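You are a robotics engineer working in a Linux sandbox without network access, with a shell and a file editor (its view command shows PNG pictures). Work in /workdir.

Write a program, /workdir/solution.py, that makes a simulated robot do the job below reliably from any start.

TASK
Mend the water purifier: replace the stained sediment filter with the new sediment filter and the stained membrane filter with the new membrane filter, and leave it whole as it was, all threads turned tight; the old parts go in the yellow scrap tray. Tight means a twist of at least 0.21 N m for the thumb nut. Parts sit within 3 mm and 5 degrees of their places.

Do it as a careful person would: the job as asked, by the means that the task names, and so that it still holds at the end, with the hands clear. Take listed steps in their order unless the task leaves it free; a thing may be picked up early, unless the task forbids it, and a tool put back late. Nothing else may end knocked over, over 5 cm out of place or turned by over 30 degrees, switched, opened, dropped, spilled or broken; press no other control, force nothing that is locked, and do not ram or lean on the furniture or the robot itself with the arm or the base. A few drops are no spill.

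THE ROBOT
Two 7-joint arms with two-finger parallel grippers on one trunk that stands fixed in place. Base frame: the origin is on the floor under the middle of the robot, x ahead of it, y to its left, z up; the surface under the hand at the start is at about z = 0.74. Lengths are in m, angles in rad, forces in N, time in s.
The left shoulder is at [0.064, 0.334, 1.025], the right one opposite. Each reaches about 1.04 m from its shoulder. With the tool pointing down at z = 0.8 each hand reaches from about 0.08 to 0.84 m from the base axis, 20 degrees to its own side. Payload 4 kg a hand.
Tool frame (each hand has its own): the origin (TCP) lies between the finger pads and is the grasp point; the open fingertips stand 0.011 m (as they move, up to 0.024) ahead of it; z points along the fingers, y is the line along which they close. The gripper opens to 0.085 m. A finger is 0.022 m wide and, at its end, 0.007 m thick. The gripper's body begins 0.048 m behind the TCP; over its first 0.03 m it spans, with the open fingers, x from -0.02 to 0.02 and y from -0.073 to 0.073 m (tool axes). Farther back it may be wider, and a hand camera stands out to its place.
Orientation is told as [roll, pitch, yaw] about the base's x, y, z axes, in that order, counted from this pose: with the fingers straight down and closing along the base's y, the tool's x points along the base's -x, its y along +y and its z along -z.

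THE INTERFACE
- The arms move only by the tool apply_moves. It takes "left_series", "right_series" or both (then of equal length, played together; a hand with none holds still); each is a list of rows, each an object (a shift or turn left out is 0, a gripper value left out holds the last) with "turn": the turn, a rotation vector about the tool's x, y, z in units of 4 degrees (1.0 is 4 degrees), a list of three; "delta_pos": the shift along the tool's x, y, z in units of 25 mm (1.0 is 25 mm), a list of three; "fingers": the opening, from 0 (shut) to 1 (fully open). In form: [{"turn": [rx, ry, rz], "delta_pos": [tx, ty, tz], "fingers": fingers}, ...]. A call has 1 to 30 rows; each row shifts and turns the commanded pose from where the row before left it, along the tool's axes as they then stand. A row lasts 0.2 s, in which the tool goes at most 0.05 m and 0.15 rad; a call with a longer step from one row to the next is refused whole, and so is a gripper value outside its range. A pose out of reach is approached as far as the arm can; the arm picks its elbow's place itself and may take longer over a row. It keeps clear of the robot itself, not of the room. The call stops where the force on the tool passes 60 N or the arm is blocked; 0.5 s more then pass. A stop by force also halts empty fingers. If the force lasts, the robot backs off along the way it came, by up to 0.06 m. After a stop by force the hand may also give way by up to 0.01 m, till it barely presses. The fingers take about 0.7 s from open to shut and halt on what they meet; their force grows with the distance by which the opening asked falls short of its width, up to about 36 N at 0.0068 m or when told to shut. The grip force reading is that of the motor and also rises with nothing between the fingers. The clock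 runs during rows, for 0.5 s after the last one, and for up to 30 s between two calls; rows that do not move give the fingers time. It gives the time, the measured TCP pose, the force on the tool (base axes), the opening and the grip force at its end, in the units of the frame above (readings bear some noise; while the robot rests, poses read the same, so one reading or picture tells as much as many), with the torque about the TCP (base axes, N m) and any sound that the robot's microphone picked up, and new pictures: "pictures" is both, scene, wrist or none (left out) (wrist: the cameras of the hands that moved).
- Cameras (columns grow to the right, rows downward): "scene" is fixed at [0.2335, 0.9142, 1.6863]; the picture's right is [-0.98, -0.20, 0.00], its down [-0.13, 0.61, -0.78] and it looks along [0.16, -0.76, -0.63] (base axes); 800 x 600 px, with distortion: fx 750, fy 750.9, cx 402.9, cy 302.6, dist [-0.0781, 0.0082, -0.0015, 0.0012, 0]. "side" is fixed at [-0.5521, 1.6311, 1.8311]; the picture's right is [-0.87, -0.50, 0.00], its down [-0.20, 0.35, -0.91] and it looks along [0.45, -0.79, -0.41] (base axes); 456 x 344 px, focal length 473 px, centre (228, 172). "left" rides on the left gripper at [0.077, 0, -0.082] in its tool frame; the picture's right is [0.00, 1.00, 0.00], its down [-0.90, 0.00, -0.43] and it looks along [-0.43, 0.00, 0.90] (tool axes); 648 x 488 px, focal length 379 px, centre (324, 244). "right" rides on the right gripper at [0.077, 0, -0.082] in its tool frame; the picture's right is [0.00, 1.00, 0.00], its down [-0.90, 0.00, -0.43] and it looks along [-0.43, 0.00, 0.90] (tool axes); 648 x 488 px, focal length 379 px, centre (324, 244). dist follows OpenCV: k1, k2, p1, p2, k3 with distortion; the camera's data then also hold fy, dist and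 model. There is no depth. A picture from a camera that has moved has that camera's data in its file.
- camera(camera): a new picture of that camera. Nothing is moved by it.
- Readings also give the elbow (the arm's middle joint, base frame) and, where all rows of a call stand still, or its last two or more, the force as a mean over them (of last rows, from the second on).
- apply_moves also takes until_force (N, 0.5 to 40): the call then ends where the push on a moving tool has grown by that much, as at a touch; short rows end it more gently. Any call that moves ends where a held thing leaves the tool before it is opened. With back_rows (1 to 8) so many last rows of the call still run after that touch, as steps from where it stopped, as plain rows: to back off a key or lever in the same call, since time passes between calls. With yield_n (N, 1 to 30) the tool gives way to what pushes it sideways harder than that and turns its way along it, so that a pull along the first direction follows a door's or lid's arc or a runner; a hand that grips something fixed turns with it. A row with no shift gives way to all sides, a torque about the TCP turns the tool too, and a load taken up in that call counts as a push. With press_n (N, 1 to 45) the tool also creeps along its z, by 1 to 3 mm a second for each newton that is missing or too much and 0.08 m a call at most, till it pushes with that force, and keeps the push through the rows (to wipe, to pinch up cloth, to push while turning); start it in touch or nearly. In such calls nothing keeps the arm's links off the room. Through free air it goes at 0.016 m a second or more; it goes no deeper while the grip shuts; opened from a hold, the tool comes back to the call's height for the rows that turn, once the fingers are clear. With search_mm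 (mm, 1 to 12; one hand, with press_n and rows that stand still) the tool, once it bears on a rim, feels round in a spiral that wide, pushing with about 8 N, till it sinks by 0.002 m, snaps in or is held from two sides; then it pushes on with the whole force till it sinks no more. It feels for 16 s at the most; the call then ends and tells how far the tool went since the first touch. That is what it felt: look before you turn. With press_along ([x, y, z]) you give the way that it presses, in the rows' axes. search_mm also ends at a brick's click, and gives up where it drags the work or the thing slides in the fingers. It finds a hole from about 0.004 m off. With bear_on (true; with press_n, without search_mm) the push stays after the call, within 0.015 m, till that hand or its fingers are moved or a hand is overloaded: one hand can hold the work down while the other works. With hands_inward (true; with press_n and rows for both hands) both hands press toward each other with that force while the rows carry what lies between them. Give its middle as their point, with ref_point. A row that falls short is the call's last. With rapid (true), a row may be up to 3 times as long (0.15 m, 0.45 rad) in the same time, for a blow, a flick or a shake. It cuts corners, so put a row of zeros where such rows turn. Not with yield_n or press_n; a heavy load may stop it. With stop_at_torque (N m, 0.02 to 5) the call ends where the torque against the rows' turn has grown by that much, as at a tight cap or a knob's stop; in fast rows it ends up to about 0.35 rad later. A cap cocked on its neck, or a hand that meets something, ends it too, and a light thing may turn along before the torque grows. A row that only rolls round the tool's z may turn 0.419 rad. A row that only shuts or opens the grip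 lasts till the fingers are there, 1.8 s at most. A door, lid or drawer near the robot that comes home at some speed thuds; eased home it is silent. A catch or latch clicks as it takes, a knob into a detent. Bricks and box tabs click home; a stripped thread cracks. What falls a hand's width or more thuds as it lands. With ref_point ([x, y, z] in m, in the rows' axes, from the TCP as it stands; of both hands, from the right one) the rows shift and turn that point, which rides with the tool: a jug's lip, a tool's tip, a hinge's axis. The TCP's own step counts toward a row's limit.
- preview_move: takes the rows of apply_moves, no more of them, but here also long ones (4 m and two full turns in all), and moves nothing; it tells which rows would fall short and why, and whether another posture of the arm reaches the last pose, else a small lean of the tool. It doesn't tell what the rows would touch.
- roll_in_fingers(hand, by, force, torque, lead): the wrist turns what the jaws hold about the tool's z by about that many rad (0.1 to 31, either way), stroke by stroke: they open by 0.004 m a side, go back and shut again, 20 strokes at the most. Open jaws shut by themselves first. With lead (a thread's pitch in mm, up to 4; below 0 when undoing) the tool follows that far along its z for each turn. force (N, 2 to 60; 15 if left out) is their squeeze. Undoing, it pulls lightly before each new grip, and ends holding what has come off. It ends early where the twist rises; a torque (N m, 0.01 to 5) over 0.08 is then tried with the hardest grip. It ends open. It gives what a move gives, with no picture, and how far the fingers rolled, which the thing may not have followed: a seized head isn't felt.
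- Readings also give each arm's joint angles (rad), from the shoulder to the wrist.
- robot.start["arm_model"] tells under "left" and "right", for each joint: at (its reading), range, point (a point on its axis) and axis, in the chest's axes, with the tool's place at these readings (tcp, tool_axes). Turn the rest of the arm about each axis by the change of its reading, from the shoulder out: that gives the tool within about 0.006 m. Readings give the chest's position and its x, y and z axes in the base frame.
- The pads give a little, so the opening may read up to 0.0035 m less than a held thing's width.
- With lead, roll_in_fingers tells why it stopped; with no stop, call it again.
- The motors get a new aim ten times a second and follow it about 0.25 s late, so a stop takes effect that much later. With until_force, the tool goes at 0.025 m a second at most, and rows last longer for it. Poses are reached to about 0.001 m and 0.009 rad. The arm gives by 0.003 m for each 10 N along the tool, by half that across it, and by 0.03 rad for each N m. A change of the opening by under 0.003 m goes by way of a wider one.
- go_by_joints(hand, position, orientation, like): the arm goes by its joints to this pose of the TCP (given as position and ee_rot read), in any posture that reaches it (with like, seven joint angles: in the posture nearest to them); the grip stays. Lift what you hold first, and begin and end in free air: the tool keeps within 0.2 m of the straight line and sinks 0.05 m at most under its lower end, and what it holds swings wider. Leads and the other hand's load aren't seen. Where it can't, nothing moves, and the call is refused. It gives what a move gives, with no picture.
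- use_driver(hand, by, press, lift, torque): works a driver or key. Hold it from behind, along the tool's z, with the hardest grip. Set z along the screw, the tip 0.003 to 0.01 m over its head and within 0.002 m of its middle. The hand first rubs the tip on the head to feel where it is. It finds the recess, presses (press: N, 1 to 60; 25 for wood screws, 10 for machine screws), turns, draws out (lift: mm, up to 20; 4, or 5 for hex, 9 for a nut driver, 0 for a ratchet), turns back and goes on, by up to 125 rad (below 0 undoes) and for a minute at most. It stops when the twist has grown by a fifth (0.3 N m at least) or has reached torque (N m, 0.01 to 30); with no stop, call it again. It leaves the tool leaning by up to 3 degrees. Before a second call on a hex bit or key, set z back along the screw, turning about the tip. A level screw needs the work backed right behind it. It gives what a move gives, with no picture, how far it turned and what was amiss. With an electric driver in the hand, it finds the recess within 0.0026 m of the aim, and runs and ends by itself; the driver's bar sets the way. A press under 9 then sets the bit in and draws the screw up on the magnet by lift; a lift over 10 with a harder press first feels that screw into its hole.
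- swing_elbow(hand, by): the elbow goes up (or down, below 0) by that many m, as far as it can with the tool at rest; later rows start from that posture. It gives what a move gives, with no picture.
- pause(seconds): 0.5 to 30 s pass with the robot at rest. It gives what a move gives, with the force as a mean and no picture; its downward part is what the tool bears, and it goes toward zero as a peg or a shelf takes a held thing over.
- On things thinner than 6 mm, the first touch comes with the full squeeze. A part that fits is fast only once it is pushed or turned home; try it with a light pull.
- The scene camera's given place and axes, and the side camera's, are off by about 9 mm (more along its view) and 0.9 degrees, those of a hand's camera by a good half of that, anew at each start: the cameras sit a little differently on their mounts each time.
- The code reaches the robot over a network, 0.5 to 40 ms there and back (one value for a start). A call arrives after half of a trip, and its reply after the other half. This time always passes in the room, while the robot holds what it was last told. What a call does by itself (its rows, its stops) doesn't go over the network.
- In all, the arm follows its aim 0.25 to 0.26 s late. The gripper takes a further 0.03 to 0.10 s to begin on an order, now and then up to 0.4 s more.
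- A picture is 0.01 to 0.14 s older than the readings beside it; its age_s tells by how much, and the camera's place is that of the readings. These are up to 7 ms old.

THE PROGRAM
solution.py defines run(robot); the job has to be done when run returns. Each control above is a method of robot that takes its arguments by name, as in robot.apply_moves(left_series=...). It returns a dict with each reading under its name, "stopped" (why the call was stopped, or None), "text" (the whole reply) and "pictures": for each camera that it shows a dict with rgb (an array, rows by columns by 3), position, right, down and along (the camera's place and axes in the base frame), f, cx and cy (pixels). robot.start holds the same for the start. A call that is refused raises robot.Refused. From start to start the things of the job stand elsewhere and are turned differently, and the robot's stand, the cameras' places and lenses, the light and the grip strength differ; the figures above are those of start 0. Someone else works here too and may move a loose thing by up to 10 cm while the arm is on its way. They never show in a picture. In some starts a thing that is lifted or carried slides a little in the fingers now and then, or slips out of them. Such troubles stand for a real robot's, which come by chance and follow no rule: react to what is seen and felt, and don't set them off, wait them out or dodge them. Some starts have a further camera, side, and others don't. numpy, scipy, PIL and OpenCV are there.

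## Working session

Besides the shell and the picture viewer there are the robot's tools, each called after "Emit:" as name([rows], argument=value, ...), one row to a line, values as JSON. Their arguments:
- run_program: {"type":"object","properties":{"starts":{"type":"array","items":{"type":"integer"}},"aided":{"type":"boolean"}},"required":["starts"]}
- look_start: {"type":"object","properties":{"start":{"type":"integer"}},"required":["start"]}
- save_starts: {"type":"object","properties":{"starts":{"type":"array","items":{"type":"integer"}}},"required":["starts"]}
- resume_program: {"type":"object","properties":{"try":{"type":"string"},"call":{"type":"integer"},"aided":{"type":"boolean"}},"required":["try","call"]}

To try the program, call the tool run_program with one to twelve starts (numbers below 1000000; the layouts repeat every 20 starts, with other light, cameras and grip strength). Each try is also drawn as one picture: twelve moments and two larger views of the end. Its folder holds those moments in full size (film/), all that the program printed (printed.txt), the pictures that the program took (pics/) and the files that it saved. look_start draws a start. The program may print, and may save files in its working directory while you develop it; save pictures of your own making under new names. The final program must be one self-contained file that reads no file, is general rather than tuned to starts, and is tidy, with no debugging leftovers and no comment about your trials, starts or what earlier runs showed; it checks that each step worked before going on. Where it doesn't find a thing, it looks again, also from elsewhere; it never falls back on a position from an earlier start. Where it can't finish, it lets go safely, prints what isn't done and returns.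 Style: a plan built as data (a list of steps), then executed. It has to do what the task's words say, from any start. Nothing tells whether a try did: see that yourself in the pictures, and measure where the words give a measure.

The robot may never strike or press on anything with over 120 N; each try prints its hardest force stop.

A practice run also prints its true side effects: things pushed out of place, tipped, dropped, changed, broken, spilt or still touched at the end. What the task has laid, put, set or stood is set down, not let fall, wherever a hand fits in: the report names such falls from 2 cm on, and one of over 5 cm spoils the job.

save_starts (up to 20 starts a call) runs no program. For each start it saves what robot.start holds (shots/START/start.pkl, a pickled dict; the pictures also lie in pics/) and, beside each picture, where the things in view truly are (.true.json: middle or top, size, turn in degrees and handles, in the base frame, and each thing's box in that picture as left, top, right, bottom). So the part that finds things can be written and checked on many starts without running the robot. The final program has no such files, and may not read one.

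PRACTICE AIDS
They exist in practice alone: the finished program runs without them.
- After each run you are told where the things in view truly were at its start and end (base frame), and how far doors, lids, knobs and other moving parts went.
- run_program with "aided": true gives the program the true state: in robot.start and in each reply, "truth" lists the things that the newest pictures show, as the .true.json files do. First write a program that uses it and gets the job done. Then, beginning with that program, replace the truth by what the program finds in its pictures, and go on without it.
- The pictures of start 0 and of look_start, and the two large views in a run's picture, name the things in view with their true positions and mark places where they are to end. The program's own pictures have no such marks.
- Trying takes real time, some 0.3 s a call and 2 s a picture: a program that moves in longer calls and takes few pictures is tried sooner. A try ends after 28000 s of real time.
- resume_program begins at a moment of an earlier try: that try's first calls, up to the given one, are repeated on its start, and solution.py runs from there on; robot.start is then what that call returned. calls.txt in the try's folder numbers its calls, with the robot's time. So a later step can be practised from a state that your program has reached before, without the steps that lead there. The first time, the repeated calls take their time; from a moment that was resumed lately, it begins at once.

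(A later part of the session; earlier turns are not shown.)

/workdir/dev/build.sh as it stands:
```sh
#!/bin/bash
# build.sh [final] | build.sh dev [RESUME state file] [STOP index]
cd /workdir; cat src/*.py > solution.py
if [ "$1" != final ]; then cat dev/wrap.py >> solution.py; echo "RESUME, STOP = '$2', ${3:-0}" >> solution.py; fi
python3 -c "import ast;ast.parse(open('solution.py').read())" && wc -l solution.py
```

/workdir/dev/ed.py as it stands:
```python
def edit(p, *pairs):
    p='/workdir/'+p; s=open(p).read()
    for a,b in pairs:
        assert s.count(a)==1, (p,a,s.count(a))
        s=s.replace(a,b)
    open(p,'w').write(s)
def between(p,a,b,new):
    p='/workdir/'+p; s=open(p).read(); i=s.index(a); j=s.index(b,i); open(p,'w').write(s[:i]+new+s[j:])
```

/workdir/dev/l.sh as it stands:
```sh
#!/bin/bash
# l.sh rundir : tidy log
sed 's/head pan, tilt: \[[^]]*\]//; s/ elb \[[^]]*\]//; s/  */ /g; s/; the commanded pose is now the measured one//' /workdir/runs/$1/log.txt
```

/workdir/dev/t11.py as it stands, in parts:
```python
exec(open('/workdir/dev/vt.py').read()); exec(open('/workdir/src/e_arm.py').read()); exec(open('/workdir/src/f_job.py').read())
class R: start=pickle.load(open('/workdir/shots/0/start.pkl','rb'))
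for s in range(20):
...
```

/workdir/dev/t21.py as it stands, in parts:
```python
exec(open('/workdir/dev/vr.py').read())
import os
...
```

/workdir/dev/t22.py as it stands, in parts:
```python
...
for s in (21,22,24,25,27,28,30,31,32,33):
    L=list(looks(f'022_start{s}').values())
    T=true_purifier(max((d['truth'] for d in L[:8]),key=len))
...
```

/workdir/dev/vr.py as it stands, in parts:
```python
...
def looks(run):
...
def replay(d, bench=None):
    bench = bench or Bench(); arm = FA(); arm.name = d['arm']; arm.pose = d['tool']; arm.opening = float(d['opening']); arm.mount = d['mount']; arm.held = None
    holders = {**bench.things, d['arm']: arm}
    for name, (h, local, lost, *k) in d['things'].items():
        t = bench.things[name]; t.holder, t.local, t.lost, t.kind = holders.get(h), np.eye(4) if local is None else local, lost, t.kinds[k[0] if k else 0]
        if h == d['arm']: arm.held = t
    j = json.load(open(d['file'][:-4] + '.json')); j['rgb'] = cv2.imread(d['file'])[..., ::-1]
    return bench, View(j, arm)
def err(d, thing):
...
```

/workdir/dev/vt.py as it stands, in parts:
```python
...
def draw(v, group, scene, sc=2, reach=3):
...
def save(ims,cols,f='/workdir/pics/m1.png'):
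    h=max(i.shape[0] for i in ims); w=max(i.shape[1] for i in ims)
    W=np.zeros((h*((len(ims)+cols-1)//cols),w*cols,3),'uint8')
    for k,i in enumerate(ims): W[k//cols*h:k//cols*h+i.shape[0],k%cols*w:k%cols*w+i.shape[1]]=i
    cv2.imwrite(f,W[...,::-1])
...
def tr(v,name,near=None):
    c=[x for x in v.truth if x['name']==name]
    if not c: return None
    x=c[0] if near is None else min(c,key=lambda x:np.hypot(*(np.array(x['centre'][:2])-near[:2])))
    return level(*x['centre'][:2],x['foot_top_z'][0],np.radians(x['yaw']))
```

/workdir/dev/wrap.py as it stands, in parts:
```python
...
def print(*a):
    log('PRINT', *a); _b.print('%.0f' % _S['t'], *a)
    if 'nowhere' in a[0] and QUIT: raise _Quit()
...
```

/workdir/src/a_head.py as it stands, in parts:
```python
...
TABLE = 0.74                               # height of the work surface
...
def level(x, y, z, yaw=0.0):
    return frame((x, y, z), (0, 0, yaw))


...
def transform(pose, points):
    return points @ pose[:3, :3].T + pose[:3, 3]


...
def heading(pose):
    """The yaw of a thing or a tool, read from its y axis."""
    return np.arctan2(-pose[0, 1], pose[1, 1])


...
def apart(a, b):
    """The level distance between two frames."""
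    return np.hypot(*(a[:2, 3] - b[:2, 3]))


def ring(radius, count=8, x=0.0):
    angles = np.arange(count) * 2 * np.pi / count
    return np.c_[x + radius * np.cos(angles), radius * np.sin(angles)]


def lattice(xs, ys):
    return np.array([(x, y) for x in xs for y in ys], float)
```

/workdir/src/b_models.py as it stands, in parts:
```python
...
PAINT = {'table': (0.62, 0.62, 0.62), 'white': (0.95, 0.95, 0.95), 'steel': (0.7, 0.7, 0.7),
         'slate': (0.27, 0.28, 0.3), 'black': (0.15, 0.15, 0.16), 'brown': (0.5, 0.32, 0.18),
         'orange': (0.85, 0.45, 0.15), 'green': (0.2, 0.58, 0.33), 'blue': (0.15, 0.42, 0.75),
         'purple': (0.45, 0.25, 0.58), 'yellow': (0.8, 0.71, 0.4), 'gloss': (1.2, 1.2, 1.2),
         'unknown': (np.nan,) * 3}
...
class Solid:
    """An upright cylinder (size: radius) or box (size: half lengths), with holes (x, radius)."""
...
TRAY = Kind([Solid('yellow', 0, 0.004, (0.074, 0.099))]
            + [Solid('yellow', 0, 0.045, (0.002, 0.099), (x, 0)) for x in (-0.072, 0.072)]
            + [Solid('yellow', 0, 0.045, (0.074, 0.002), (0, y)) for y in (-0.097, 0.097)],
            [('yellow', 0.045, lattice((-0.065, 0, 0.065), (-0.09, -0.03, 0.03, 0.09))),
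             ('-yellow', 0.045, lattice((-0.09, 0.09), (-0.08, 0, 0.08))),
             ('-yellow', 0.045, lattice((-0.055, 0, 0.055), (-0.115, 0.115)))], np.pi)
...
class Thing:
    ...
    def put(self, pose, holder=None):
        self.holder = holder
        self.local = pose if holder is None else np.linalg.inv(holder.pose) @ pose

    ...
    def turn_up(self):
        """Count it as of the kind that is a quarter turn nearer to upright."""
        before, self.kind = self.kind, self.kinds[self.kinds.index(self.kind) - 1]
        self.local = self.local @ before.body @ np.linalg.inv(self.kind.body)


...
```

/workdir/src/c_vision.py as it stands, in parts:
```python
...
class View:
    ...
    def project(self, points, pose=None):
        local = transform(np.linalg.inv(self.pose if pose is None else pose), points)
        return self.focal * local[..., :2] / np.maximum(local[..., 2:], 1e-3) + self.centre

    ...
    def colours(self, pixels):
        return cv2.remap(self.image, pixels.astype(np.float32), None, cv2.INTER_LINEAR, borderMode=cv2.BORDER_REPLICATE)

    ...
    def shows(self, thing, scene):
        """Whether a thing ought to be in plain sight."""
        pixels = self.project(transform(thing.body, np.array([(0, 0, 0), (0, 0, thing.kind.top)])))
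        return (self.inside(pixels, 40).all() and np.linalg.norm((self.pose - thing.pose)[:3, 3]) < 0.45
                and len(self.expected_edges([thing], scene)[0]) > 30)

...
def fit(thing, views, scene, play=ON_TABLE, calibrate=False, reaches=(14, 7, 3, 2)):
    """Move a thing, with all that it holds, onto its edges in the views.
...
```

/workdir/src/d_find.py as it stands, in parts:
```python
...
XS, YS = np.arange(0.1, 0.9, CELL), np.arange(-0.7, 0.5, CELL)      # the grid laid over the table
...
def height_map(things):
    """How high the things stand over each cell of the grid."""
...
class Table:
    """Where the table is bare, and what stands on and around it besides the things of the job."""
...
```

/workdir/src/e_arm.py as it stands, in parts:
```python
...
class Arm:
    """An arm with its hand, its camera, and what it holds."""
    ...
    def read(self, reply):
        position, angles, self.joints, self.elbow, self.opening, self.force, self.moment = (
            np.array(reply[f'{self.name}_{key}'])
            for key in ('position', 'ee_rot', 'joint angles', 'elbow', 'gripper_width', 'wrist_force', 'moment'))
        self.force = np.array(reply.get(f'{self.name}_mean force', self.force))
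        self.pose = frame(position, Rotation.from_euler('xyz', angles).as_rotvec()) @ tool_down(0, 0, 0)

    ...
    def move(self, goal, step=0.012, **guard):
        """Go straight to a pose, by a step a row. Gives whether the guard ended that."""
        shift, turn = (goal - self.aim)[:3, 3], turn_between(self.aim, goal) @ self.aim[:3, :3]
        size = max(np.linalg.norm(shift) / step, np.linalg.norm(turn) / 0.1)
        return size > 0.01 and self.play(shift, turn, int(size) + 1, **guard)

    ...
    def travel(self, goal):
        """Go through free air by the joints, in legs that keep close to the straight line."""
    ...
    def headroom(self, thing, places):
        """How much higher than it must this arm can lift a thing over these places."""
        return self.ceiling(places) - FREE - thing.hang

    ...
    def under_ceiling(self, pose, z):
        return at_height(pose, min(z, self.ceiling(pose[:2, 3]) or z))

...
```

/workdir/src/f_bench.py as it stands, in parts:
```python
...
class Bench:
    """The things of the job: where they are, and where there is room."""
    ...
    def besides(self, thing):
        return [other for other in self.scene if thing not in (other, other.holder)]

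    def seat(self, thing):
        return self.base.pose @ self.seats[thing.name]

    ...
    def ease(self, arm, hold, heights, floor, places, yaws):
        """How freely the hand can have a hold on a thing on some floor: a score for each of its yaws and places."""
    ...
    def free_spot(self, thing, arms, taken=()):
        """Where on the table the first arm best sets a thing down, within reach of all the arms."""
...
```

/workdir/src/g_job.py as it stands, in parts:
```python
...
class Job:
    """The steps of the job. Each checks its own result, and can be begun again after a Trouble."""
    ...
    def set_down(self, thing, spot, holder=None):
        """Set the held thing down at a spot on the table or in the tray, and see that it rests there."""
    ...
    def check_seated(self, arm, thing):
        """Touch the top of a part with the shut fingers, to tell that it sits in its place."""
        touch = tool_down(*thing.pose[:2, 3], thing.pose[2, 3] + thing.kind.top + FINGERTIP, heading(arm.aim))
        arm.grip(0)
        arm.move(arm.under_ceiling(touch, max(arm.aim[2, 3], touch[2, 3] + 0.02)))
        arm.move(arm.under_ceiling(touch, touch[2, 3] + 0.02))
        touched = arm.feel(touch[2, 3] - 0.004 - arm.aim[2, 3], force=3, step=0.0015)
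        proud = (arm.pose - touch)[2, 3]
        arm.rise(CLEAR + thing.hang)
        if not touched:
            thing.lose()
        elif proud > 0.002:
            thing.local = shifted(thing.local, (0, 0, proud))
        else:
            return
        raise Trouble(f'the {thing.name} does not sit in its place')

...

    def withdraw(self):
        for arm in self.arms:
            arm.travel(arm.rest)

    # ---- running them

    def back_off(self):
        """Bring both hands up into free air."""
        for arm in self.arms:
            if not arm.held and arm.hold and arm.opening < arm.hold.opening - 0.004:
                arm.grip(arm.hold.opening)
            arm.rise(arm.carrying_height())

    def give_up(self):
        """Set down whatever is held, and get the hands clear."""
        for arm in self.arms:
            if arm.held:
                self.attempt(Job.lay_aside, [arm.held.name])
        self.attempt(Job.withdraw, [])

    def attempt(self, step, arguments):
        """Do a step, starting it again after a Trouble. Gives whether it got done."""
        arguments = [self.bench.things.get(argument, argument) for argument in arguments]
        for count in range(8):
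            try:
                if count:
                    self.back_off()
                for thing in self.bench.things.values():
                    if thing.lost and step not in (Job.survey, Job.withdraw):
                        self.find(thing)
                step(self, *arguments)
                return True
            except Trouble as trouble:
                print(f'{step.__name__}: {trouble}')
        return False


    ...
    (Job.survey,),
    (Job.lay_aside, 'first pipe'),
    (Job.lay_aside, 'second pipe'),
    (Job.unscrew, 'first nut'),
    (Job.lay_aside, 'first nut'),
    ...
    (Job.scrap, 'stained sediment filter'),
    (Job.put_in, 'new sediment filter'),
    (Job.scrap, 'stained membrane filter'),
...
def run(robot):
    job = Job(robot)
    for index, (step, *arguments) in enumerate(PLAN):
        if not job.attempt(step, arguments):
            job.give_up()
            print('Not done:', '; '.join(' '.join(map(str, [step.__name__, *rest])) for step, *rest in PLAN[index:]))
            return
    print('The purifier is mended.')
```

```bash
cd /workdir && cat > /tmp/e4.py <<'E'
exec(open('/workdir/dev/ed.py').read())
edit('src/g_job.py',
('''        arm.move(arm.under_ceiling(touch, max(arm.aim[2, 3], touch[2, 3] + 0.02)))
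        arm.move(arm.under_ceiling(touch, touch[2, 3] + 0.02))
''','''        for z in (arm.aim[2, 3], touch[2, 3] + 0.02):
            arm.move(arm.under_ceiling(touch, z))
'''),
('''    def withdraw(self):
        for arm in self.arms:
            arm.travel(arm.rest)
''','''    def withdraw(self):
        """Set down whatever is held, and get the hands clear."""
        for arm in self.arms:
            if arm.held:
                self.set_down(arm.held, self.bench.free_spot(arm.held, [arm]))
            arm.travel(arm.rest)
'''),
('''    def give_up(self):
        """Set down whatever is held, and get the hands clear."""
        for arm in self.arms:
            if arm.held:
                self.attempt(Job.lay_aside, [arm.held.name])
        self.attempt(Job.withdraw, [])

''',''),
('''        for count in range(8):
            try:
                if count:
                    self.back_off()
''','''        for _ in range(8):
            try:
                self.back_off()
'''),
("            job.give_up()\n","            job.attempt(Job.withdraw, [])\n"))
E
python3 /tmp/e4.py && cat > dev/t23.py <<'E'
exec(open('/workdir/dev/vr.py').read())
import time
class R: pass
def load(run,k):
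    st=pickle.load(open(f'/workdir/runs/{run}/state{k:02d}.pkl','rb')); B=Bench(); r=R(); r.start=pickle.load(open('/workdir/shots/0/start.pkl','rb')); r.start.update(st['start'])
    arms=[Arm(r,'right'),Arm(r,'left')]; holders={**B.things,**{a.name:a for a in arms}}
    for name,(h,local,lost,*kk) in st['things'].items():
        t=B.things[name]; t.holder,t.local,t.lost=holders.get(h),local,lost
    B.table=Table.__new__(Table); vars(B.table).update(st['table']); tb=B.table
    if 'top' not in vars(tb): tb.top = (XS[:, None] > XS[np.flatnonzero(tb.bare.any(1))[0] - 3]) & (YS > tb.wall)
    return B,arms
if __name__=='__main__':
  for s in (21,22,24,25,27,28,30,31,32,33):
    B,arms=load(f'022_start{s}',8); out=[]
    out.append('margin %.3f'%min(max(a.headroom(t,B.seat(t)[:2,3]) for a in arms) for t in B.things.values() if t.name in B.seats and 'carbon' not in t.name and 'polish' not in t.name))
    t0=time.process_time()
    for name,k in (('new sediment filter',1),('first nut',2),('first pipe',1)):
        t=B.things[name]; keep=t.kind,t.holder,t.local
        for arm in arms:
          for phase in (0,1):
            t.kind=t.kinds[k]; t.holder=arm; arm.hold=t.kind.slant if phase else t.kind.hold; t.local=np.linalg.inv(arm.hold.tool)
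            if phase: t.turn_up()
            try: sp=B.free_spot(t,[arm])
            except Trouble: out.append('none'); continue
            hold=replace(arm.hold,tool=np.linalg.inv(t.local)) if phase else t.kind.slant
            e=B.ease(arm,hold,height_map(B.besides(t)),TABLE,sp[None,:2,3],np.array([heading(sp)]))[0,0]
            out.append('%s%s%d %.0f'%(name.split()[-1][0],arm.name[0],phase,e*1000))
        t.kind,t.holder,t.local=keep
    print(s,*out,'cpu %.1f'%((time.process_time()-t0)/12),sep=' | ',flush=True)
E
OMP_NUM_THREADS=1 timeout 570 python3 dev/t23.py
```

```text
21 | margin 0.009 | fr0 -16 | fr1 22 | fl0 8 | fl1 23 | nr0 8 | nr1 21 | nl0 12 | nl1 25 | pr0 14 | pr1 6 | pl0 7 | pl1 -16 | cpu 1.9
22 | margin 0.250 | fr0 -9 | fr1 13 | fl0 -4 | fl1 15 | nr0 14 | nr1 24 | nl0 14 | nl1 22 | pr0 12 | pr1 7 | pl0 10 | pl1 5 | cpu 1.9
24 | margin 0.141 | fr0 6 | fr1 17 | fl0 3 | fl1 17 | nr0 10 | nr1 19 | nl0 4 | nl1 25 | pr0 3 | pr1 9 | pl0 21 | pl1 -6 | cpu 1.8
25 | margin 0.173 | fr0 -18 | fr1 10 | fl0 -14 | fl1 19 | nr0 10 | nr1 22 | nl0 3 | nl1 20 | pr0 14 | pr1 14 | pl0 23 | pl1 5 | cpu 1.9
27 | margin 0.105 | fr0 -7 | fr1 24 | fl0 -1 | fl1 25 | nr0 18 | nr1 24 | nl0 4 | nl1 24 | pr0 14 | pr1 14 | pl0 12 | pl1 0 | cpu 1.7
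28 | margin 0.225 | fr0 -8 | fr1 14 | fl0 8 | fl1 24 | nr0 10 | nr1 25 | nl0 13 | nl1 25 | pr0 9 | pr1 9 | pl0 22 | pl1 3 | cpu 1.7
30 | margin 0.080 | fr0 -18 | fr1 23 | fl0 2 | fl1 9 | nr0 20 | nr1 25 | nl0 9 | nl1 25 | pr0 8 | pr1 10 | pl0 11 | pl1 -2 | cpu 1.4
31 | margin 0.193 | fr0 -6 | fr1 21 | fl0 -14 | fl1 23 | nr0 20 | nr1 15 | nl0 12 | nl1 20 | pr0 13 | pr1 18 | pl0 19 | pl1 14 | cpu 1.5
32 | margin 0.284 | fr0 -18 | fr1 20 | none | fl1 16 | nr0 7 | nr1 14 | nl0 9 | nl1 23 | pr0 -0 | pr1 13 | pl0 -2 | pl1 7 | cpu 1.3
33 | margin 0.168 | fr0 17 | fr1 25 | fl0 20 | fl1 25 | nr0 20 | nr1 25 | nl0 18 | nl1 25 | pr0 20 | pr1 20 | pl0 24 | pl1 7 | cpu 1.3
```

```bash
cd /workdir && dev/build.sh dev
```

```text
1565 solution.py
```

Emit:
run_program(starts=[27,25], aided=true)

```text
start 27: the program ran to its end; ended at 1524 s after 856 calls; force stops 0; side effects: none; picture: runs/023_start27/film.png
truly, at the start (base frame, m): purifier base middle [0.479, -0.105, 0.829], turned -131.0 degrees; sediment filter middle [0.467, 0.116, 0.816], turned 9.0 degrees; carbon filter middle [0.504, -0.076, 0.846], turned -131.0 degrees; membrane filter middle [0.507, 0.203, 0.816], turned -37.0 degrees; polishing filter middle [0.405, -0.191, 0.846], turned -131.0 degrees; clamp plate middle [0.479, -0.105, 0.912], turned -131.0 degrees; link pipe middle [0.528, -0.047, 0.923], turned -131.0 degrees; link pipe middle [0.429, -0.163, 0.923], turned -131.0 degrees; thumb nut middle [0.583, 0.016, 0.914], turned -131.0 degrees; thumb nut middle [0.375, -0.226, 0.914], turned -131.0 degrees; stained sediment filter middle [0.553, -0.018, 0.846], turned -131.0 degrees; stained membrane filter middle [0.454, -0.134, 0.846], turned -131.0 degrees; scrap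 top [0.425, -0.392, 0.744], turned -92.0 degrees; yellow spark button middle [0.33, 0.295, 0.753], turned -90.0 degrees; blue lock grip middle [0.425, 0.29, 0.752], turned -90.0 degrees
truly, at the end (base frame, m): purifier base middle [0.478, -0.104, 0.829], turned -131.0 degrees; sediment filter middle [0.554, -0.018, 0.846], turned -17.0 degrees; carbon filter middle [0.503, -0.076, 0.846], turned -131.0 degrees; membrane filter middle [0.454, -0.133, 0.846], turned -123.0 degrees; polishing filter middle [0.404, -0.19, 0.846], turned -131.0 degrees; clamp plate middle [0.479, -0.104, 0.912], turned -131.0 degrees; link pipe middle [0.529, -0.047, 0.923], turned -131.0 degrees; link pipe middle [0.429, -0.162, 0.923], turned -131.0 degrees; thumb nut middle [0.583, 0.016, 0.914], turned 3.0 degrees; thumb nut middle [0.373, -0.225, 0.914], turned -163.0 degrees; stained sediment filter middle [0.474, -0.394, 0.82], turned -120.0 degrees; stained membrane filter middle [0.379, -0.388, 0.82], turned -135.0 degrees; scrap top [0.425, -0.392, 0.744], turned -92.0 degrees; orange gas can middle [0.41, 0.425, 0.805], turned -90.0 degrees; green battery middle [0.355, 0.36, 0.765], turned -90.0 degrees; pot support middle [0.333, 0.535, 0.764], turned 0.0 degrees
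1524 The purifier is mended.

start 25: the program ran to its end; ended at 1437 s after 802 calls; force stops 0; side effects: none; picture: runs/023_start25/film.png
truly, at the start (base frame, m): purifier base middle [0.491, -0.079, 0.829], turned -97.0 degrees; sediment filter middle [0.41, 0.231, 0.816], turned 1.0 degrees; carbon filter middle [0.495, -0.041, 0.846], turned -97.0 degrees; membrane filter middle [0.593, 0.203, 0.816], turned -111.0 degrees; polishing filter middle [0.477, -0.192, 0.846], turned -97.0 degrees; clamp plate middle [0.491, -0.079, 0.912], turned -97.0 degrees; link pipe middle [0.499, -0.003, 0.923], turned -97.0 degrees; link pipe middle [0.482, -0.154, 0.923], turned -97.0 degrees; thumb nut middle [0.509, 0.08, 0.914], turned -97.0 degrees; thumb nut middle [0.472, -0.238, 0.914], turned -97.0 degrees; stained sediment filter middle [0.504, 0.034, 0.846], turned -97.0 degrees; stained membrane filter middle [0.486, -0.116, 0.846], turned -97.0 degrees; scrap top [0.485, -0.368, 0.744], turned -83.0 degrees
truly, at the end (base frame, m): purifier base middle [0.49, -0.079, 0.829], turned -97.0 degrees; sediment filter middle [0.503, 0.034, 0.846], turned -6.0 degrees; carbon filter middle [0.494, -0.041, 0.846], turned -97.0 degrees; membrane filter middle [0.485, -0.117, 0.846], turned -118.0 degrees; polishing filter middle [0.476, -0.192, 0.846], turned -97.0 degrees; clamp plate middle [0.489, -0.079, 0.912], turned -97.0 degrees; link pipe middle [0.499, -0.004, 0.923], turned -97.0 degrees; link pipe middle [0.481, -0.155, 0.923], turned -97.0 degrees; thumb nut middle [0.509, 0.08, 0.914], turned 39.0 degrees; thumb nut middle [0.471, -0.238, 0.914], turned -111.0 degrees; stained sediment filter middle [0.534, -0.363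, 0.82], turned -120.0 degrees; stained membrane filter middle [0.439, -0.373, 0.82], turned -135.0 degrees; scrap top [0.485, -0.368, 0.744], turned -83.0 degrees; orange gas can middle [0.41, 0.425, 0.805], turned -90.0 degrees; green battery middle [0.355, 0.36, 0.765], turned -90.0 degrees; pot support middle [0.333, 0.535, 0.764], turned 0.0 degrees
697 scrap: the stained membrane filter is not where it was set down
1235 tighten: the arm has no room to turn the second nut
1437 The purifier is mended.
```

```bash
cd /workdir && for s in 27 25; do dev/l.sh 023_start$s | grep -B4 -A3 "PRINT [a-z]" | cut -c1-200; dev/l.sh 023_start$s | awk '/STEP/{step=$0} /until_force=3 /&&/w 0.0( |$|0)/{print step; print}' | cut -c1-150; done; dev/l.sh 023_start25 | awk '/STEP 16/,/STEP 17/' | grep -v " fit\|LOOK" | head -40 | cut -c1-110; grep -A30 "STEP 16" runs/023_start25/log.txt | grep -o "elb.*" | cut -c1-20 | tr '\n' ' '
```

```text
 316 589.3 STEP 9 put_in new sediment filter cpu 57
 348 653.3 r rows17 until_force=3 [553.7 -18. 946. ] rot [0.003, -0.002, -2.281] F [0.0, -0.3, 1.1] M [0.02, 0.01, 0.01] w 0.0 FORCE
 372 699.4 STEP 11 put_in new membrane filter cpu 64
 442 849.8 r rows17 until_force=3 [ 454.5 -133.2 945.8] rot [0.0, 0.0, -2.281] F [0.3, 0.7, -0.4] M [0.0, 0.03, 0.0] w 0.0 FORCE
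 443 851.5 STEP 12 put_in clamp plate cpu 69
 481 915.5 r rows17 until_force=3 [ 480.3 -105.4 952.9] rot [0.004, -0.002, -2.267] F [-0.5, 0.0, 0.1] M [0.0, 0.0, 0.02] w 0.0001 FORCE
 765 1366.8 STEP 18 put_in second pipe cpu 88
 806 1437.3 r rows17 until_force=3 [ 430.1 -161.9 961.7] rot [-0.002, 0.002, -2.286] F [0.2, -0.1, 0.5] M [0.01, 0.02, 0.01] w 0.0001 FORCE
 807 1438.3 STEP 19 put_in first pipe cpu 94
 852 1513.3 r rows17 until_force=3 [529.5 -46.4 961.8] rot [0.002, 0.002, -2.285] F [-0.6, -0.1, 1.1] M [-0.02, 0.03, -0.01] w 0.0 FORCE
 369 693.5 r grip [ 438.9 -372.6 859.6] rot [0.0, 0.002, -2.355] F [0.5, 0.3, 0.1] M [-0.02, 0.0, 0.0] w 0.0802
 370 695.8 r rows9 [ 437.3 -373.8 1074.8] rot [0.002, 0.003, -2.355] F [-0.5, 0.0, -0.9] M [0.02, 0.01, 0.03] w 0.0802
 372 696.8 LOOK right 
 372 696.8 fit stained membrane filter sup 0.19 moved [-2.1 -3. -0. ] at [ 436. -376.2 744. ] -134.9 err [-3. -3.2 -0.5] 0.0 tilt 0
 372 696.8 PRINT scrap: the stained membrane filter is not where it was set down
 373 700.9 r joints [ 400.3 -316.1 1040.2] rot [0.004, 0.0, -1.037] F [-0.4, -0.3, -0.4] M [-0.02, -0.01, 0.02] w 0.0802
 375 701.9 LOOK right 
 376 707.0 r joints [ 496.9 -324.1 1039.7] rot [-0.001, -0.003, -2.632] F [0.4, 0.4, 0.2] M [0.02, -0.03, 0.0] w 0.0802
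--
 676 1231.7 r rows2 [ 470.7 -236.6 933. ] rot [0.0, 0.0, 1.754] F [5.4, 1.9, -0.1] M [0.24, -0.05, 0.28] w 0.0277
 677 1232.6 r rows2 [ 470.8 -236.7 932.9] rot [-0.002, -0.004, 1.676] F [2.9, 2.4, 0.2] M [0.08, -0.36, 0.32] w 0.028
 678 1233.7 r grip [ 470.8 -238.1 932.9] rot [0.005, 0.001, 1.656] F [-0.9, -0.1, 0.1] M [0.03, 0.04, -0.06] w 0.044
 679 1234.7 r rows2 [ 469.9 -238.7 933.8] rot [0.007, -0.005, 2.131] F [0.7, 0.7, 0.1] M [-0.01, 0.02, -0.01] w 0.044
 679 1234.7 PRINT tighten: the arm has no room to turn the second nut
 680 1235.8 r rows3 [ 468.7 -238.6 991.3] rot [0.002, -0.003, 2.125] F [1.3, 0.3, 0.7] M [-0.03, 0.03, 0.01] w 0.044
 681 1236.5 r rows1 [ 468.8 -238.5 990.9] rot [0.003, -0.003, 2.125] F [0.3, 0.3, 0.1] M [0.02, -0.03, -0.03] w 0.044
 682 1245.0 r joints [ 470.7 -237.9 988. ] rot [-0.004, -0.002, -1.951] F [0.6, 0.3, 0.6] M [-0.02, 0.0, 0.05] w 0.044
 303 550.0 STEP 9 put_in new sediment filter cpu 52
 346 640.6 l rows17 until_force=3 [503.4 34. 945.8] rot [0.0, 0.002, 1.45] F [-1.1, 0.0, 0.9] M [-0.02, -0.01, -0.01] w 0.0001 FORCE
 381 714.4 STEP 11 put_in new membrane filter cpu 70
 413 802.6 l rows17 until_force=3 [ 485.9 -116.4 945.8] rot [0.002, -0.002, 1.449] F [0.1, 1.6, 1.3] M [-0.02, -0.03, -0.02] w 0.0 FORCE
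 414 804.3 STEP 12 put_in clamp plate cpu 75
 448 869.9 r rows17 until_force=3 [490.3 -78.5 952.9] rot [0.0, -0.002, -1.684] F [-1.0, -1.1, 0.3] M [-0.01, 0.01, 0.03] w 0.0 FORCE
 718 1286.3 STEP 18 put_in second pipe cpu 98
 751 1343.5 r rows17 until_force=3 [ 480. -155.4 961.6] rot [0.0, 0.0, -1.686] F [-0.3, 0.2, -0.8] M [-0.03, -0.02, 0.0] w 0.0 FORCE
 752 1344.4 STEP 19 put_in first pipe cpu 104
 798 1428.2 r rows17 until_force=3 [497.3 -3.7 961.8] rot [0.0, -0.002, -1.686] F [-0.8, -0.1, -0.7] M [-0.04, 0.02, 0.04] w 0.0 FORCE
 635 1180.4 STEP 16 tighten second nut 0.45 cpu 87
 636 1184.6 r joints [498.8 0.1 988.5] rot [0.0, 0.0, -2.057] F [-1.0, 0.4, -0.8] M [0.04, 0.0, -0.06] w 0.043
 637 1186.1 r joints [489.7 -79.5 989.1] rot [0.002, 0.007, -1.972] F [0.4, 0.2, 0.0] M [0.0, -0.02, -0.02] w 
 638 1188.2 r joints [ 469.7 -238. 988.2] rot [0.0, 0.002, -1.953] F [-0.8, -0.2, 0.7] M [0.01, 0.01, 0.01] w 
 639 1189.0 r grip [ 469.8 -237.9 987.9] rot [-0.002, 0.0, -1.951] F [1.0, -1.0, -0.7] M [-0.01, 0.02, -0.04] 
 642 1191.7 r rows2 until_force=5 [ 471.1 -237.5 979.4] rot [-0.002, 0.0, -1.951] F [0.1, 0.1, 0.4] M [0.03, 0
 645 1194.8 r rows1 until_force=5 [ 471. -237. 978.6] rot [-0.002, 0.0, -1.951] F [0.3, -0.3, -0.2] M [-0.02, 
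 646 1197.3 r rows10 until_force=5 [ 470.4 -237.8 933. ] rot [-0.002, 0.0, -1.951] F [-0.4, -1.2, -0.6] M [-0.
 647 1198.7 r grip [ 470.9 -238. 933.4] rot [0.0, 0.0, -1.953] F [2.1, -0.4, 0.9] M [-0.06, -0.06, -0.01] w 0.
 648 1202.0 r rows14 stop_at_torque=0.12 [ 470.9 -236.3 933.1] rot [0.0, 0.0, 1.599] F [1.2, 3.6, 0.0] M [0.04
 649 1202.9 r grip [ 470. -238.4 934.1] rot [0.0, -0.002, 1.599] F [-0.4, -0.1, -0.2] M [-0.02, 0.02, -0.02] w
 650 1205.2 r rows7 [ 470. -237.9 933.9] rot [0.0, -0.004, -2.168] F [-0.1, 1.4, -0.1] M [-0.02, -0.03, 0.0] w
 651 1206.4 r grip [ 470.9 -237.7 933.8] rot [0.0, -0.004, -2.17] F [0.4, -1.3, 0.7] M [-0.03, 0.02, 0.02] w 0
 652 1209.3 r rows13 stop_at_torque=0.12 [ 469.9 -237.9 933.8] rot [0.0, -0.004, -3.128] F [0.4, 0.2, 0.3] M [
 653 1210.4 r grip [ 469.9 -237.9 933.8] rot [0.0, -0.004, -3.128] F [0.5, 0.1, -0.3] M [0.02, 0.01, -0.02] w 
 654 1211.2 r rows1 [ 470.2 -237.4 933.2] rot [0.002, -0.003, -2.863] F [-0.7, 1.0, -0.8] M [-0.01, -0.02, -0.
 655 1212.3 r grip [ 470.3 -237.7 933.1] rot [0.002, -0.003, -2.863] F [-0.8, -1.4, 0.1] M [0.0, 0.01, -0.03] 
 656 1213.2 r rows2 [ 470.2 -237.6 933.1] rot [0.002, -0.004, -2.939] F [1.9, -1.3, 0.3] M [-0.04, 0.05, 0.06]
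 657 1214.1 r rows2 [ 470.2 -237.6 933.1] rot [0.002, -0.002, -3.021] F [1.5, -2.7, 0.2] M [-0.08, -0.04, 0.14
 658 1215.0 r rows2 [ 470.2 -237.5 933.1] rot [0.002, 0.0, -3.096] F [3.5, -2.9, -0.6] M [0.12, 0.04, 0.05] w 
 659 1215.9 r rows2 [ 470.1 -237.5 933.1] rot [0.002, 0.004, 3.104] F [2.4, -3.0, -0.4] M [0.16, 0.05, -0.05] 
 660 1216.9 r rows2 [ 470.1 -237.5 933.1] rot [0.0, 0.002, 3.026] F [-0.1, -1.1, -0.2] M [-0.14, -0.03, 0.19] 
 661 1217.8 r rows2 [ 470.1 -237.4 933. ] rot [0.0, 0.003, 2.944] F [2.5, 1.0, 0.0] M [0.24, -0.02, 0.13] w 0.
 662 1218.7 r rows2 [ 469.6 -237.1 933.1] rot [-0.001, 0.002, 2.864] F [2.1, 1.4, 0.1] M [0.07, 0.0, 0.08] w 0
 663 1219.6 r rows2 [ 469.6 -237. 933.3] rot [0.0, -0.005, 2.777] F [-0.5, 2.3, 0.3] M [-0.04, 0.05, 0.02] w 0
 664 1220.5 r rows2 [ 470.5 -237.5 933.2] rot [-0.002, -0.007, 2.697] F [0.0, 1.6, 0.9] M [-0.1, -0.01, -0.05]
 665 1221.4 r rows2 [ 470.3 -237.3 933.3] rot [0.0, 0.0, 2.629] F [2.6, 1.8, 0.1] M [-0.02, -0.09, 0.19] w 0.0
 666 1222.5 r rows2 [ 470.3 -237.3 933.2] rot [-0.001, 0.0, 2.544] F [1.8, 2.1, 0.1] M [0.01, -0.12, 0.2] w 0.
 667 1223.5 r rows2 [ 470.3 -237.2 933.2] rot [-0.003, 0.0, 2.462] F [3.0, 2.7, 1.7] M [0.17, -0.13, 0.16] w 0
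 668 1224.4 r rows2 [ 470.3 -237.1 933.2] rot [0.0, 0.0, 2.385] F [1.6, 1.5, -0.3] M [0.27, -0.32, 0.12] w 0.0
 669 1225.3 r rows2 [ 470.3 -237.1 933.2] rot [-0.002, 0.0, 2.304] F [2.1, 2.3, 1.5] M [0.23, -0.11, 0.1] w 0.
 670 1226.2 r rows2 [ 470.4 -237. 933.2] rot [-0.002, 0.0, 2.225] F [4.8, 2.0, 0.3] M [-0.12, 0.28, 0.19] w 0.
 671 1227.1 r rows2 [ 470.4 -236.8 933.1] rot [-0.002, -0.002, 2.15] F [3.2, 2.0, -0.1] M [0.18, -0.33, 0.3] w
 672 1228.0 r rows2 [ 470.4 -236.8 933.1] rot [-0.002, -0.002, 2.07] F [3.8, 2.9, -0.1] M [-0.01, 0.07, 0.23] 
 673 1229.0 r rows2 [ 470.5 -236.8 933. ] rot [-0.002, -0.003, 1.991] F [2.0, 2.3, 1.0] M [0.13, -0.27, 0.36] 
 674 1229.9 r rows2 [ 470.6 -236.7 933. ] rot [-0.002, -0.004, 1.91] F [4.7, 2.3, 0.2] M [-0.13, -0.01, 0.37] 
 675 1230.8 r rows2 [ 470.6 -236.7 933. ] rot [0.0, -0.004, 1.833] F [4.4, 2.9, -0.2] M [0.24, -0.17, 0.25] w 
 676 1231.7 r rows2 [ 470.7 -236.6 933. ] rot [0.0, 0.0, 1.754] F [5.4, 1.9, -0.1] M [0.24, -0.05, 0.28] w 0.0
 677 1232.6 r rows2 [ 470.8 -236.7 932.9] rot [-0.002, -0.004, 1.676] F [2.9, 2.4, 0.2] M [0.08, -0.36, 0.32] 
 678 1233.7 r grip [ 470.8 -238.1 932.9] rot [0.005, 0.001, 1.656] F [-0.9, -0.1, 0.1] M [0.03, 0.04, -0.06] w
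elb [ 22 -14 136] elb [ 20 -18 139] elb [ 18 -19 140] elb [ 18 -19 141] elb [ 18 -19 140] elb [ 18 -19 140] elb [ 20 -18 139] elb [ 20 -18 139] elb [ 23  -4 128] elb [ 22  -4 128] elb [ 23 -35 141] elb [ 23 -35 141] elb [ 22 -32 141] TO elb [ 22 -32 141] elb [ 23 -34 141] elb [ 23 -34 141] elb [ 22 -34 141] elb [ 23 -34 141] elb [ 22 -34 141] elb [ 23 -34 141] elb [ 22 -33 141] 
```

```bash
cd /workdir && for s in 27 25; do dev/l.sh 023_start$s | grep "fit stained\|fit scrap" | cut -c1-130 | awk '{k=$4 $5; if ($4=="stained" || NR%4==0) print}' | head -24; done; cat > dev/t24.py <<'E'
exec(open('/workdir/dev/vr.py').read())
ims=[]
L=looks('023_start25'); 
for n in (372,375):
    B,v=replay(L[n]); t=B.things['stained membrane filter']; t.lost=False; t.put(level(0.439,-0.373,0.744)); ims.append(draw(v,[t],B.scene,sc=2)[200:,300:1000])
save(ims,2)
E
OMP_NUM_THREADS=1 python3 dev/t24.py
```

```text
 29 55.7 fit scrap tray sup 0.05 moved [ 1. 4.8 -0. ] at [ 437. -407.2 740. ] -66.9 err [ 12. -15.2 18.5] 25.1 tilt None
 55 120.2 fit scrap tray sup 0.04 moved [4.3 1.9 0. ] at [ 428.3 -356.1 740. ] 88.0 err [ 3.3 35.9 18.5] 0.0 tilt None
 58 128.7 fit scrap tray sup 0.23 moved [-0.1 -7.9 0. ] at [ 426.8 -400. 740. ] 88.0 err [ 1.8 -8. 18.5] 0.0 tilt None
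 58 128.7 fit scrap tray sup 0.03 moved [5.1 7.7 0. ] at [ 429.1 -332.3 740. ] 88.0 err [ 4.1 59.7 18.5] 0.0 tilt None
 179 346.5 fit scrap tray sup 0.32 moved [-2.1 -0.4 0. ] at [ 424.9 -392.5 740. ] 87.9 err [-0.1 -0.5 18.5] -0.1 tilt None
 179 346.5 fit scrap tray sup 0.14 moved [3.7 7.6 0. ] at [ 415.7 -350.4 740. ] 132.2 err [-9.3 41.6 18.5] 44.2 tilt None
 316 589.3 fit stained sediment filter sup 0.50 moved [ 0.5 -0.6 -0. ] at [ 475. -394. 744.] -120.0 err [ 1. 0. -0.5] 0.0 tilt 0
 372 699.4 fit stained membrane filter sup 0.46 moved [-0.1 -0.1 -0. ] at [ 379.1 -388.6 744. ] -135.1 err [ 0.1 -0.6 -0.5] 0.0 ti
 487 923.2 fit scrap tray sup 0.13 moved [ 2. -1.1 0. ] at [ 429.2 -391.9 740. ] 87.7 true -
 487 923.2 fit scrap tray sup 0.08 moved [ 1.4 2.3 -0. ] at [ 461.4 -367.7 740. ] 108.7 true -
 700 1285.7 fit scrap tray sup 0.56 moved [ 0.3 -1.1 -0. ] at [ 427.5 -392. 740. ] 86.0 err [ 2.5 0. 18.5] -2.0 tilt None
 769 1372.1 fit scrap tray sup 0.06 moved [-10.1 -13. -0. ] at [ 479.9 -347. 740. ] 112.3 err [54.9 45. 18.5] 24.3 tilt None
 785 1400.4 fit scrap tray sup 0.18 moved [ 0.1 13.6 0. ] at [ 427.3 -377.3 740. ] 88.1 err [ 2.3 14.7 18.5] 0.1 tilt None
 785 1400.4 fit scrap tray sup 0.10 moved [ -0.8 -25.1 0. ] at [ 423.2 -341.1 740. ] 94.2 err [-1.8 50.9 18.5] 6.2 tilt None
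 29 47.8 fit scrap tray sup 0.22 moved [ 2. -1.3 0. ] at [ 456. -347.3 740. ] 7.0 err [-29. 20.7 18.5] -90.0 tilt None
 67 132.0 fit scrap tray sup 0.42 moved [ 0.1 -1.1 0. ] at [ 485.9 -369.9 740. ] -83.0 err [ 0.9 -1.9 18.5] 0.0 tilt None
 303 550.0 fit stained sediment filter sup 0.38 moved [ 0. 0.4 -0. ] at [ 533.7 -362. 744. ] -120.0 err [-0.3 1. -0.5] 0.0 tilt 0
 365 679.6 fit scrap tray sup 0.01 moved [-0.6 -2.7 0. ] at [ 579.4 -384.7 740. ] -108.0 err [ 94.4 -16.7 18.5] -25.0 tilt None
 372 696.8 fit stained membrane filter sup 0.19 moved [-2.1 -3. -0. ] at [ 436. -376.2 744. ] -134.9 err [-3. -3.2 -0.5] 0.0 tilt 
 381 714.4 fit stained membrane filter sup 0.27 moved [ 6.5 5.2 -7.5] at [ 492.3 -111.7 762.5] -96.7 err [ 52. 256.6 17.8] 0.0 til
 381 714.4 fit stained membrane filter sup 0.53 moved [1. 0.3 0. ] at [ 437. -372.7 740. ] -134.9 err [-2. 0.3 -4.5] 0.0 tilt 0
 381 714.4 fit stained membrane filter sup 0.34 moved [-1.5 -1.9 0. ] at [ 533.5 -362.9 740. ] -134.9 err [94.5 10.1 -4.5] 0.0 til
 381 714.4 fit stained membrane filter sup 0.08 moved [ 4. -5.5 0. ] at [ 449. -360.5 740. ] -134.9 err [10. 12.5 -4.5] 0.0 tilt 0
 381 714.4 fit stained membrane filter sup 0.06 moved [-5.6 4.2 0. ] at [ 451.4 -368.8 740. ] -134.9 err [12.4 4.2 -4.5] 0.0 tilt 
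 381 714.4 fit stained membrane filter sup 0.64 moved [-0.5 3.8 -0.7] at [ 438.5 -369.2 743.3] -135.0 err [-0.6 1.8 -1.2] 0.0 tilt
 381 714.4 fit stained membrane filter sup 0.08 moved [-9.5 4. 4.8] at [ 531.5 -357. 748.8] -134.9 err [95. 13.8 4.2] 0.0 tilt 0
 381 714.4 fit stained membrane filter sup 0.03 moved [10.7 -6.4 0.6] at [ 530.7 -367.4 744.6] -134.8 err [87.2 13.9 -0.5] 0.0 til
 381 714.4 fit stained membrane filter sup 0.13 moved [ -2. -13.3 16.8] at [ 434. -365.3 760.8] -134.9 err [-0.5 15.3 15.8] 0.0 ti
 381 714.4 fit stained membrane filter sup 0.09 moved [-7.1 22.5 13.7] at [ 551.9 -326.5 788.7] -134.6 err [111.8 33.3 43.1] 0.0 t
 381 714.4 fit stained membrane filter sup 0.13 moved [-6.4 21.6 -1.4] at [ 555.6 -348.4 773.6] -134.2 err [115.5 7.2 27. ] 0.0 ti
 381 714.4 fit stained membrane filter sup 0.11 moved [ 19. -3.7 -11.1] at [ 524. -316.7 763.9] -135.5 err [69.2 54. 17.7] 0.0 til
 381 714.4 fit stained membrane filter sup 0.12 moved [26.3 -2.3 -1.9] at [ 510.3 -318.3 773.1] -135.4 err [56.6 52.5 27.1] 0.0 ti
 381 714.4 fit stained membrane filter sup 0.11 moved [-7.8 2.3 -2.4] at [ 488.2 -184.7 902.6] -135.5 err [ 70.2 184.3 155. ] 0.0 
 381 714.4 fit stained membrane filter sup 0.15 moved [ 1.3 0.6 -0.6] at [ 521.3 -195.4 904.4] -135.0 err [ 78.8 178.3 159.8] 0.0 
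 381 714.4 fit stained membrane filter sup 0.10 moved [-6.9 0.5 16.5] at [ 426.1 -180.5 921.5] -135.1 err [ -4.8 188.5 176.5] 0.0 
 381 714.4 fit stained membrane filter sup 0.03 moved [ 3.6 -11.4 -12.7] at [ 529.6 -396.4 892.3] -134.5 err [ 93.8 -10.4 146.6] 0
 381 714.4 fit stained membrane filter' sup 0.08 moved [-1.7 1.1 -0. ] at [ 515.3 -302.9 740. ] 99.2 err [ 75.5 75.5 -54.4] 54.2 t
 381 714.4 fit stained membrane filter' sup 0.09 moved [ 2.8 -14. 0. ] at [ 486.8 -384. 740. ] 175.2 err [ 42.3 -10.6 -54.4] -49.8
```

View /workdir/pics/m1.png

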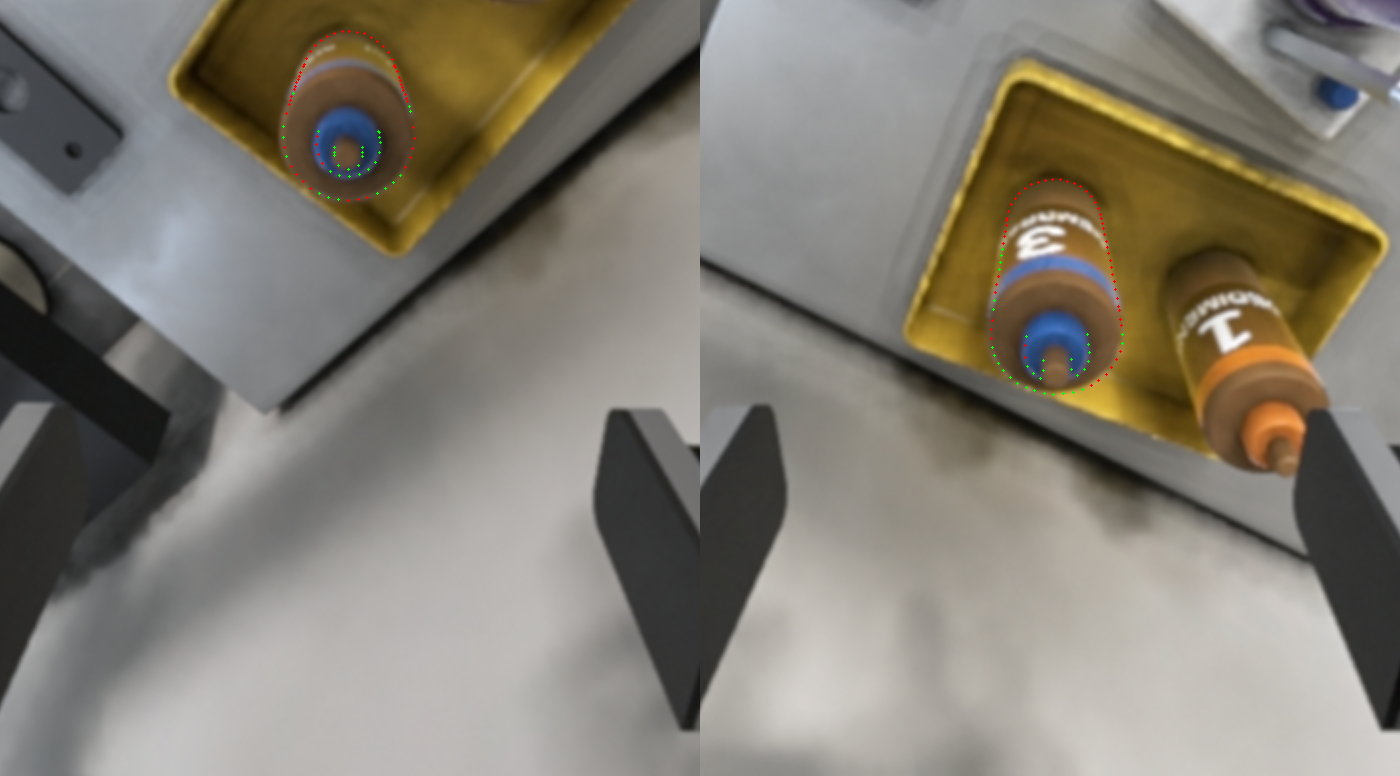

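```bash
cd /workdir && cat > dev/t25.py <<'E'
exec(open('/workdir/dev/vr.py').read())
import functools
D=[]
for s in (21,22,24,25,27,28,30,31,32,33):
    L=looks(f'022_start{s}'); tr=[x for d in L.values() for x in d['truth'] if x['name']=='scrap'][0]
    T=level(*tr['top'][:2],TABLE,np.radians(tr['yaw'])); k=0; last=set()
    for n,d in L.items():
        if n<28: continue
        B,v=replay(d); B.tray.local=T@level(0,0,0,np.pi*round((heading(B.tray.pose)-heading(T))/np.pi))
        inside={t.name for t in B.scene if t.holder is B.tray}; new=inside-last; last=inside
        if new: D.append((s,n,B,v,B.things[new.pop()],d))
        elif v.shows(B.tray,B.scene) and k<5: D.append((s,n,B,v,B.tray,d)); k+=1
cols=[]
for s,n,B,v,t,d in D:
    if t is not B.tray:
        c=lambda p: v.colours(v.project(p)[None])[0].mean(0)
        f=transform(B.tray.pose,np.c_[lattice((-.05,.05),(-.02,0,.02)),[.004]*6]); f=f[[v.inside(v.project(p)) for p in f]]
        if len(f): cols.append(np.r_[c(f),c(transform(t.pose,np.c_[ring(.019),[.1243]*8]))])
print(np.round(np.median(cols,0),2).tolist(),np.round(np.std(cols,0),2).tolist())
PAINT['ochre']=tuple(np.median(cols,0)[:3])
def hollow(p,rim,hx=0.074,hy=0.099,w=0.002,top=0.045):
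    S=[Solid(p,0,0.004,(hx,hy))]
    for paint,lo,hi in ((p,0,top-0.001),(rim,top-0.001,top)) if rim!=p else ((p,0,top),):
        S+=[Solid(paint,lo,hi,(w,hy),(x,0)) for x in (w-hx,hx-w)]+[Solid(paint,lo,hi,(hx,w),(0,y)) for y in (w-hy,hy-w)]
    return S
V={'box':[Solid('yellow',0,0.045,(0.074,0.099))],'ochre':hollow('ochre','ochre'),'rim':hollow('ochre','yellow'),'rim75':hollow('ochre','yellow',.075,.1,.0015),'rim76':hollow('ochre','yellow',.076,.101,.002),'ochre75':hollow('ochre','ochre',.075,.1)}
for name in list(V)[int(sys.argv[1])::2]:
    TRAY.solids=V[name]; R={0:[],1:[]}
    for s,n,B,v,t,d in D:
        p=t.local; sup=fit(t,[v],B.scene); R[t is B.tray].append((sup,1000*apart(t.local,p) if t is B.tray else np.hypot(*err(d,t)[:2]))); t.local=p
    print(name,*['%s n%d sup %.2f %.2f %.2f err %.1f %.1f'%(k,len(a),*np.percentile(np.array(a)[:,0],[0,10,50]),*np.nanpercentile(np.array(a)[:,1],[50,100])) for k,a in (('filter',R[0]),('tray',R[1]))],sep=' | ',flush=True)
E
(OMP_NUM_THREADS=1 python3 dev/t25.py 0 > /tmp/a.txt 2>&1 &  OMP_NUM_THREADS=1 python3 dev/t25.py 1 > /tmp/b.txt 2>&1; wait); cat /tmp/a.txt /tmp/b.txt
```

```text
[0.46000000834465027, 0.3400000035762787, 0.10000000149011612, 0.33000001311302185, 0.2199999988079071, 0.12999999523162842] [0.07999999821186066, 0.05999999865889549, 0.019999999552965164, 0.05000000074505806, 0.03999999910593033, 0.019999999552965164]
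box | filter n21 sup 0.34 0.39 0.56 err 0.8 1.7 | tray n50 sup 0.00 0.33 0.57 err 2.0 13.7
rim | filter n21 sup 0.62 0.68 0.82 err 0.9 2.0 | tray n50 sup 0.17 0.25 0.46 err 2.8 4.9
rim76 | filter n21 sup 0.62 0.68 0.82 err 0.9 2.0 | tray n50 sup 0.24 0.29 0.49 err 1.2 2.7
[0.46000000834465027, 0.3400000035762787, 0.10000000149011612, 0.33000001311302185, 0.2199999988079071, 0.12999999523162842] [0.07999999821186066, 0.05999999865889549, 0.019999999552965164, 0.05000000074505806, 0.03999999910593033, 0.019999999552965164]
ochre | filter n21 sup 0.62 0.68 0.82 err 0.9 2.0 | tray n50 sup 0.11 0.33 0.56 err 3.6 14.2
rim75 | filter n21 sup 0.62 0.68 0.82 err 0.9 2.0 | tray n50 sup 0.26 0.36 0.50 err 1.1 2.7
ochre75 | filter n21 sup 0.62 0.68 0.82 err 0.9 2.0 | tray n50 sup 0.13 0.31 0.54 err 3.4 17.1
```

```bash
cd /workdir && python3 - <<'E'
s=open('dev/t25.py').read().split("V={")[0]+'''
TRAY.solids=hollow('ochre','yellow',.075,.1,.0015); ims=[]
rows=[]
for s,n,B,v,t,d in D:
    if t is B.tray: rows.append((fit(t,[v],B.scene),len(rows),B,v,t))
rows.sort(key=lambda r:r[0])
for sup,_,B,v,t in rows[:2]+rows[12:13]+rows[30:31]:
    im=draw(v,[t],B.scene,sc=2); u,w=(v.project(t.middle)*2).astype(int); u=np.clip(u,330,1296-330); w=np.clip(w,260,976-260); ims.append(im[w-260:w+260,u-330:u+330]); print(round(sup,2))
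save(ims,2)
'''
open('dev/t26.py','w').write(s)
E
OMP_NUM_THREADS=1 python3 dev/t26.py | tail -4
```

```text
0.26
0.31
0.41
0.53
```

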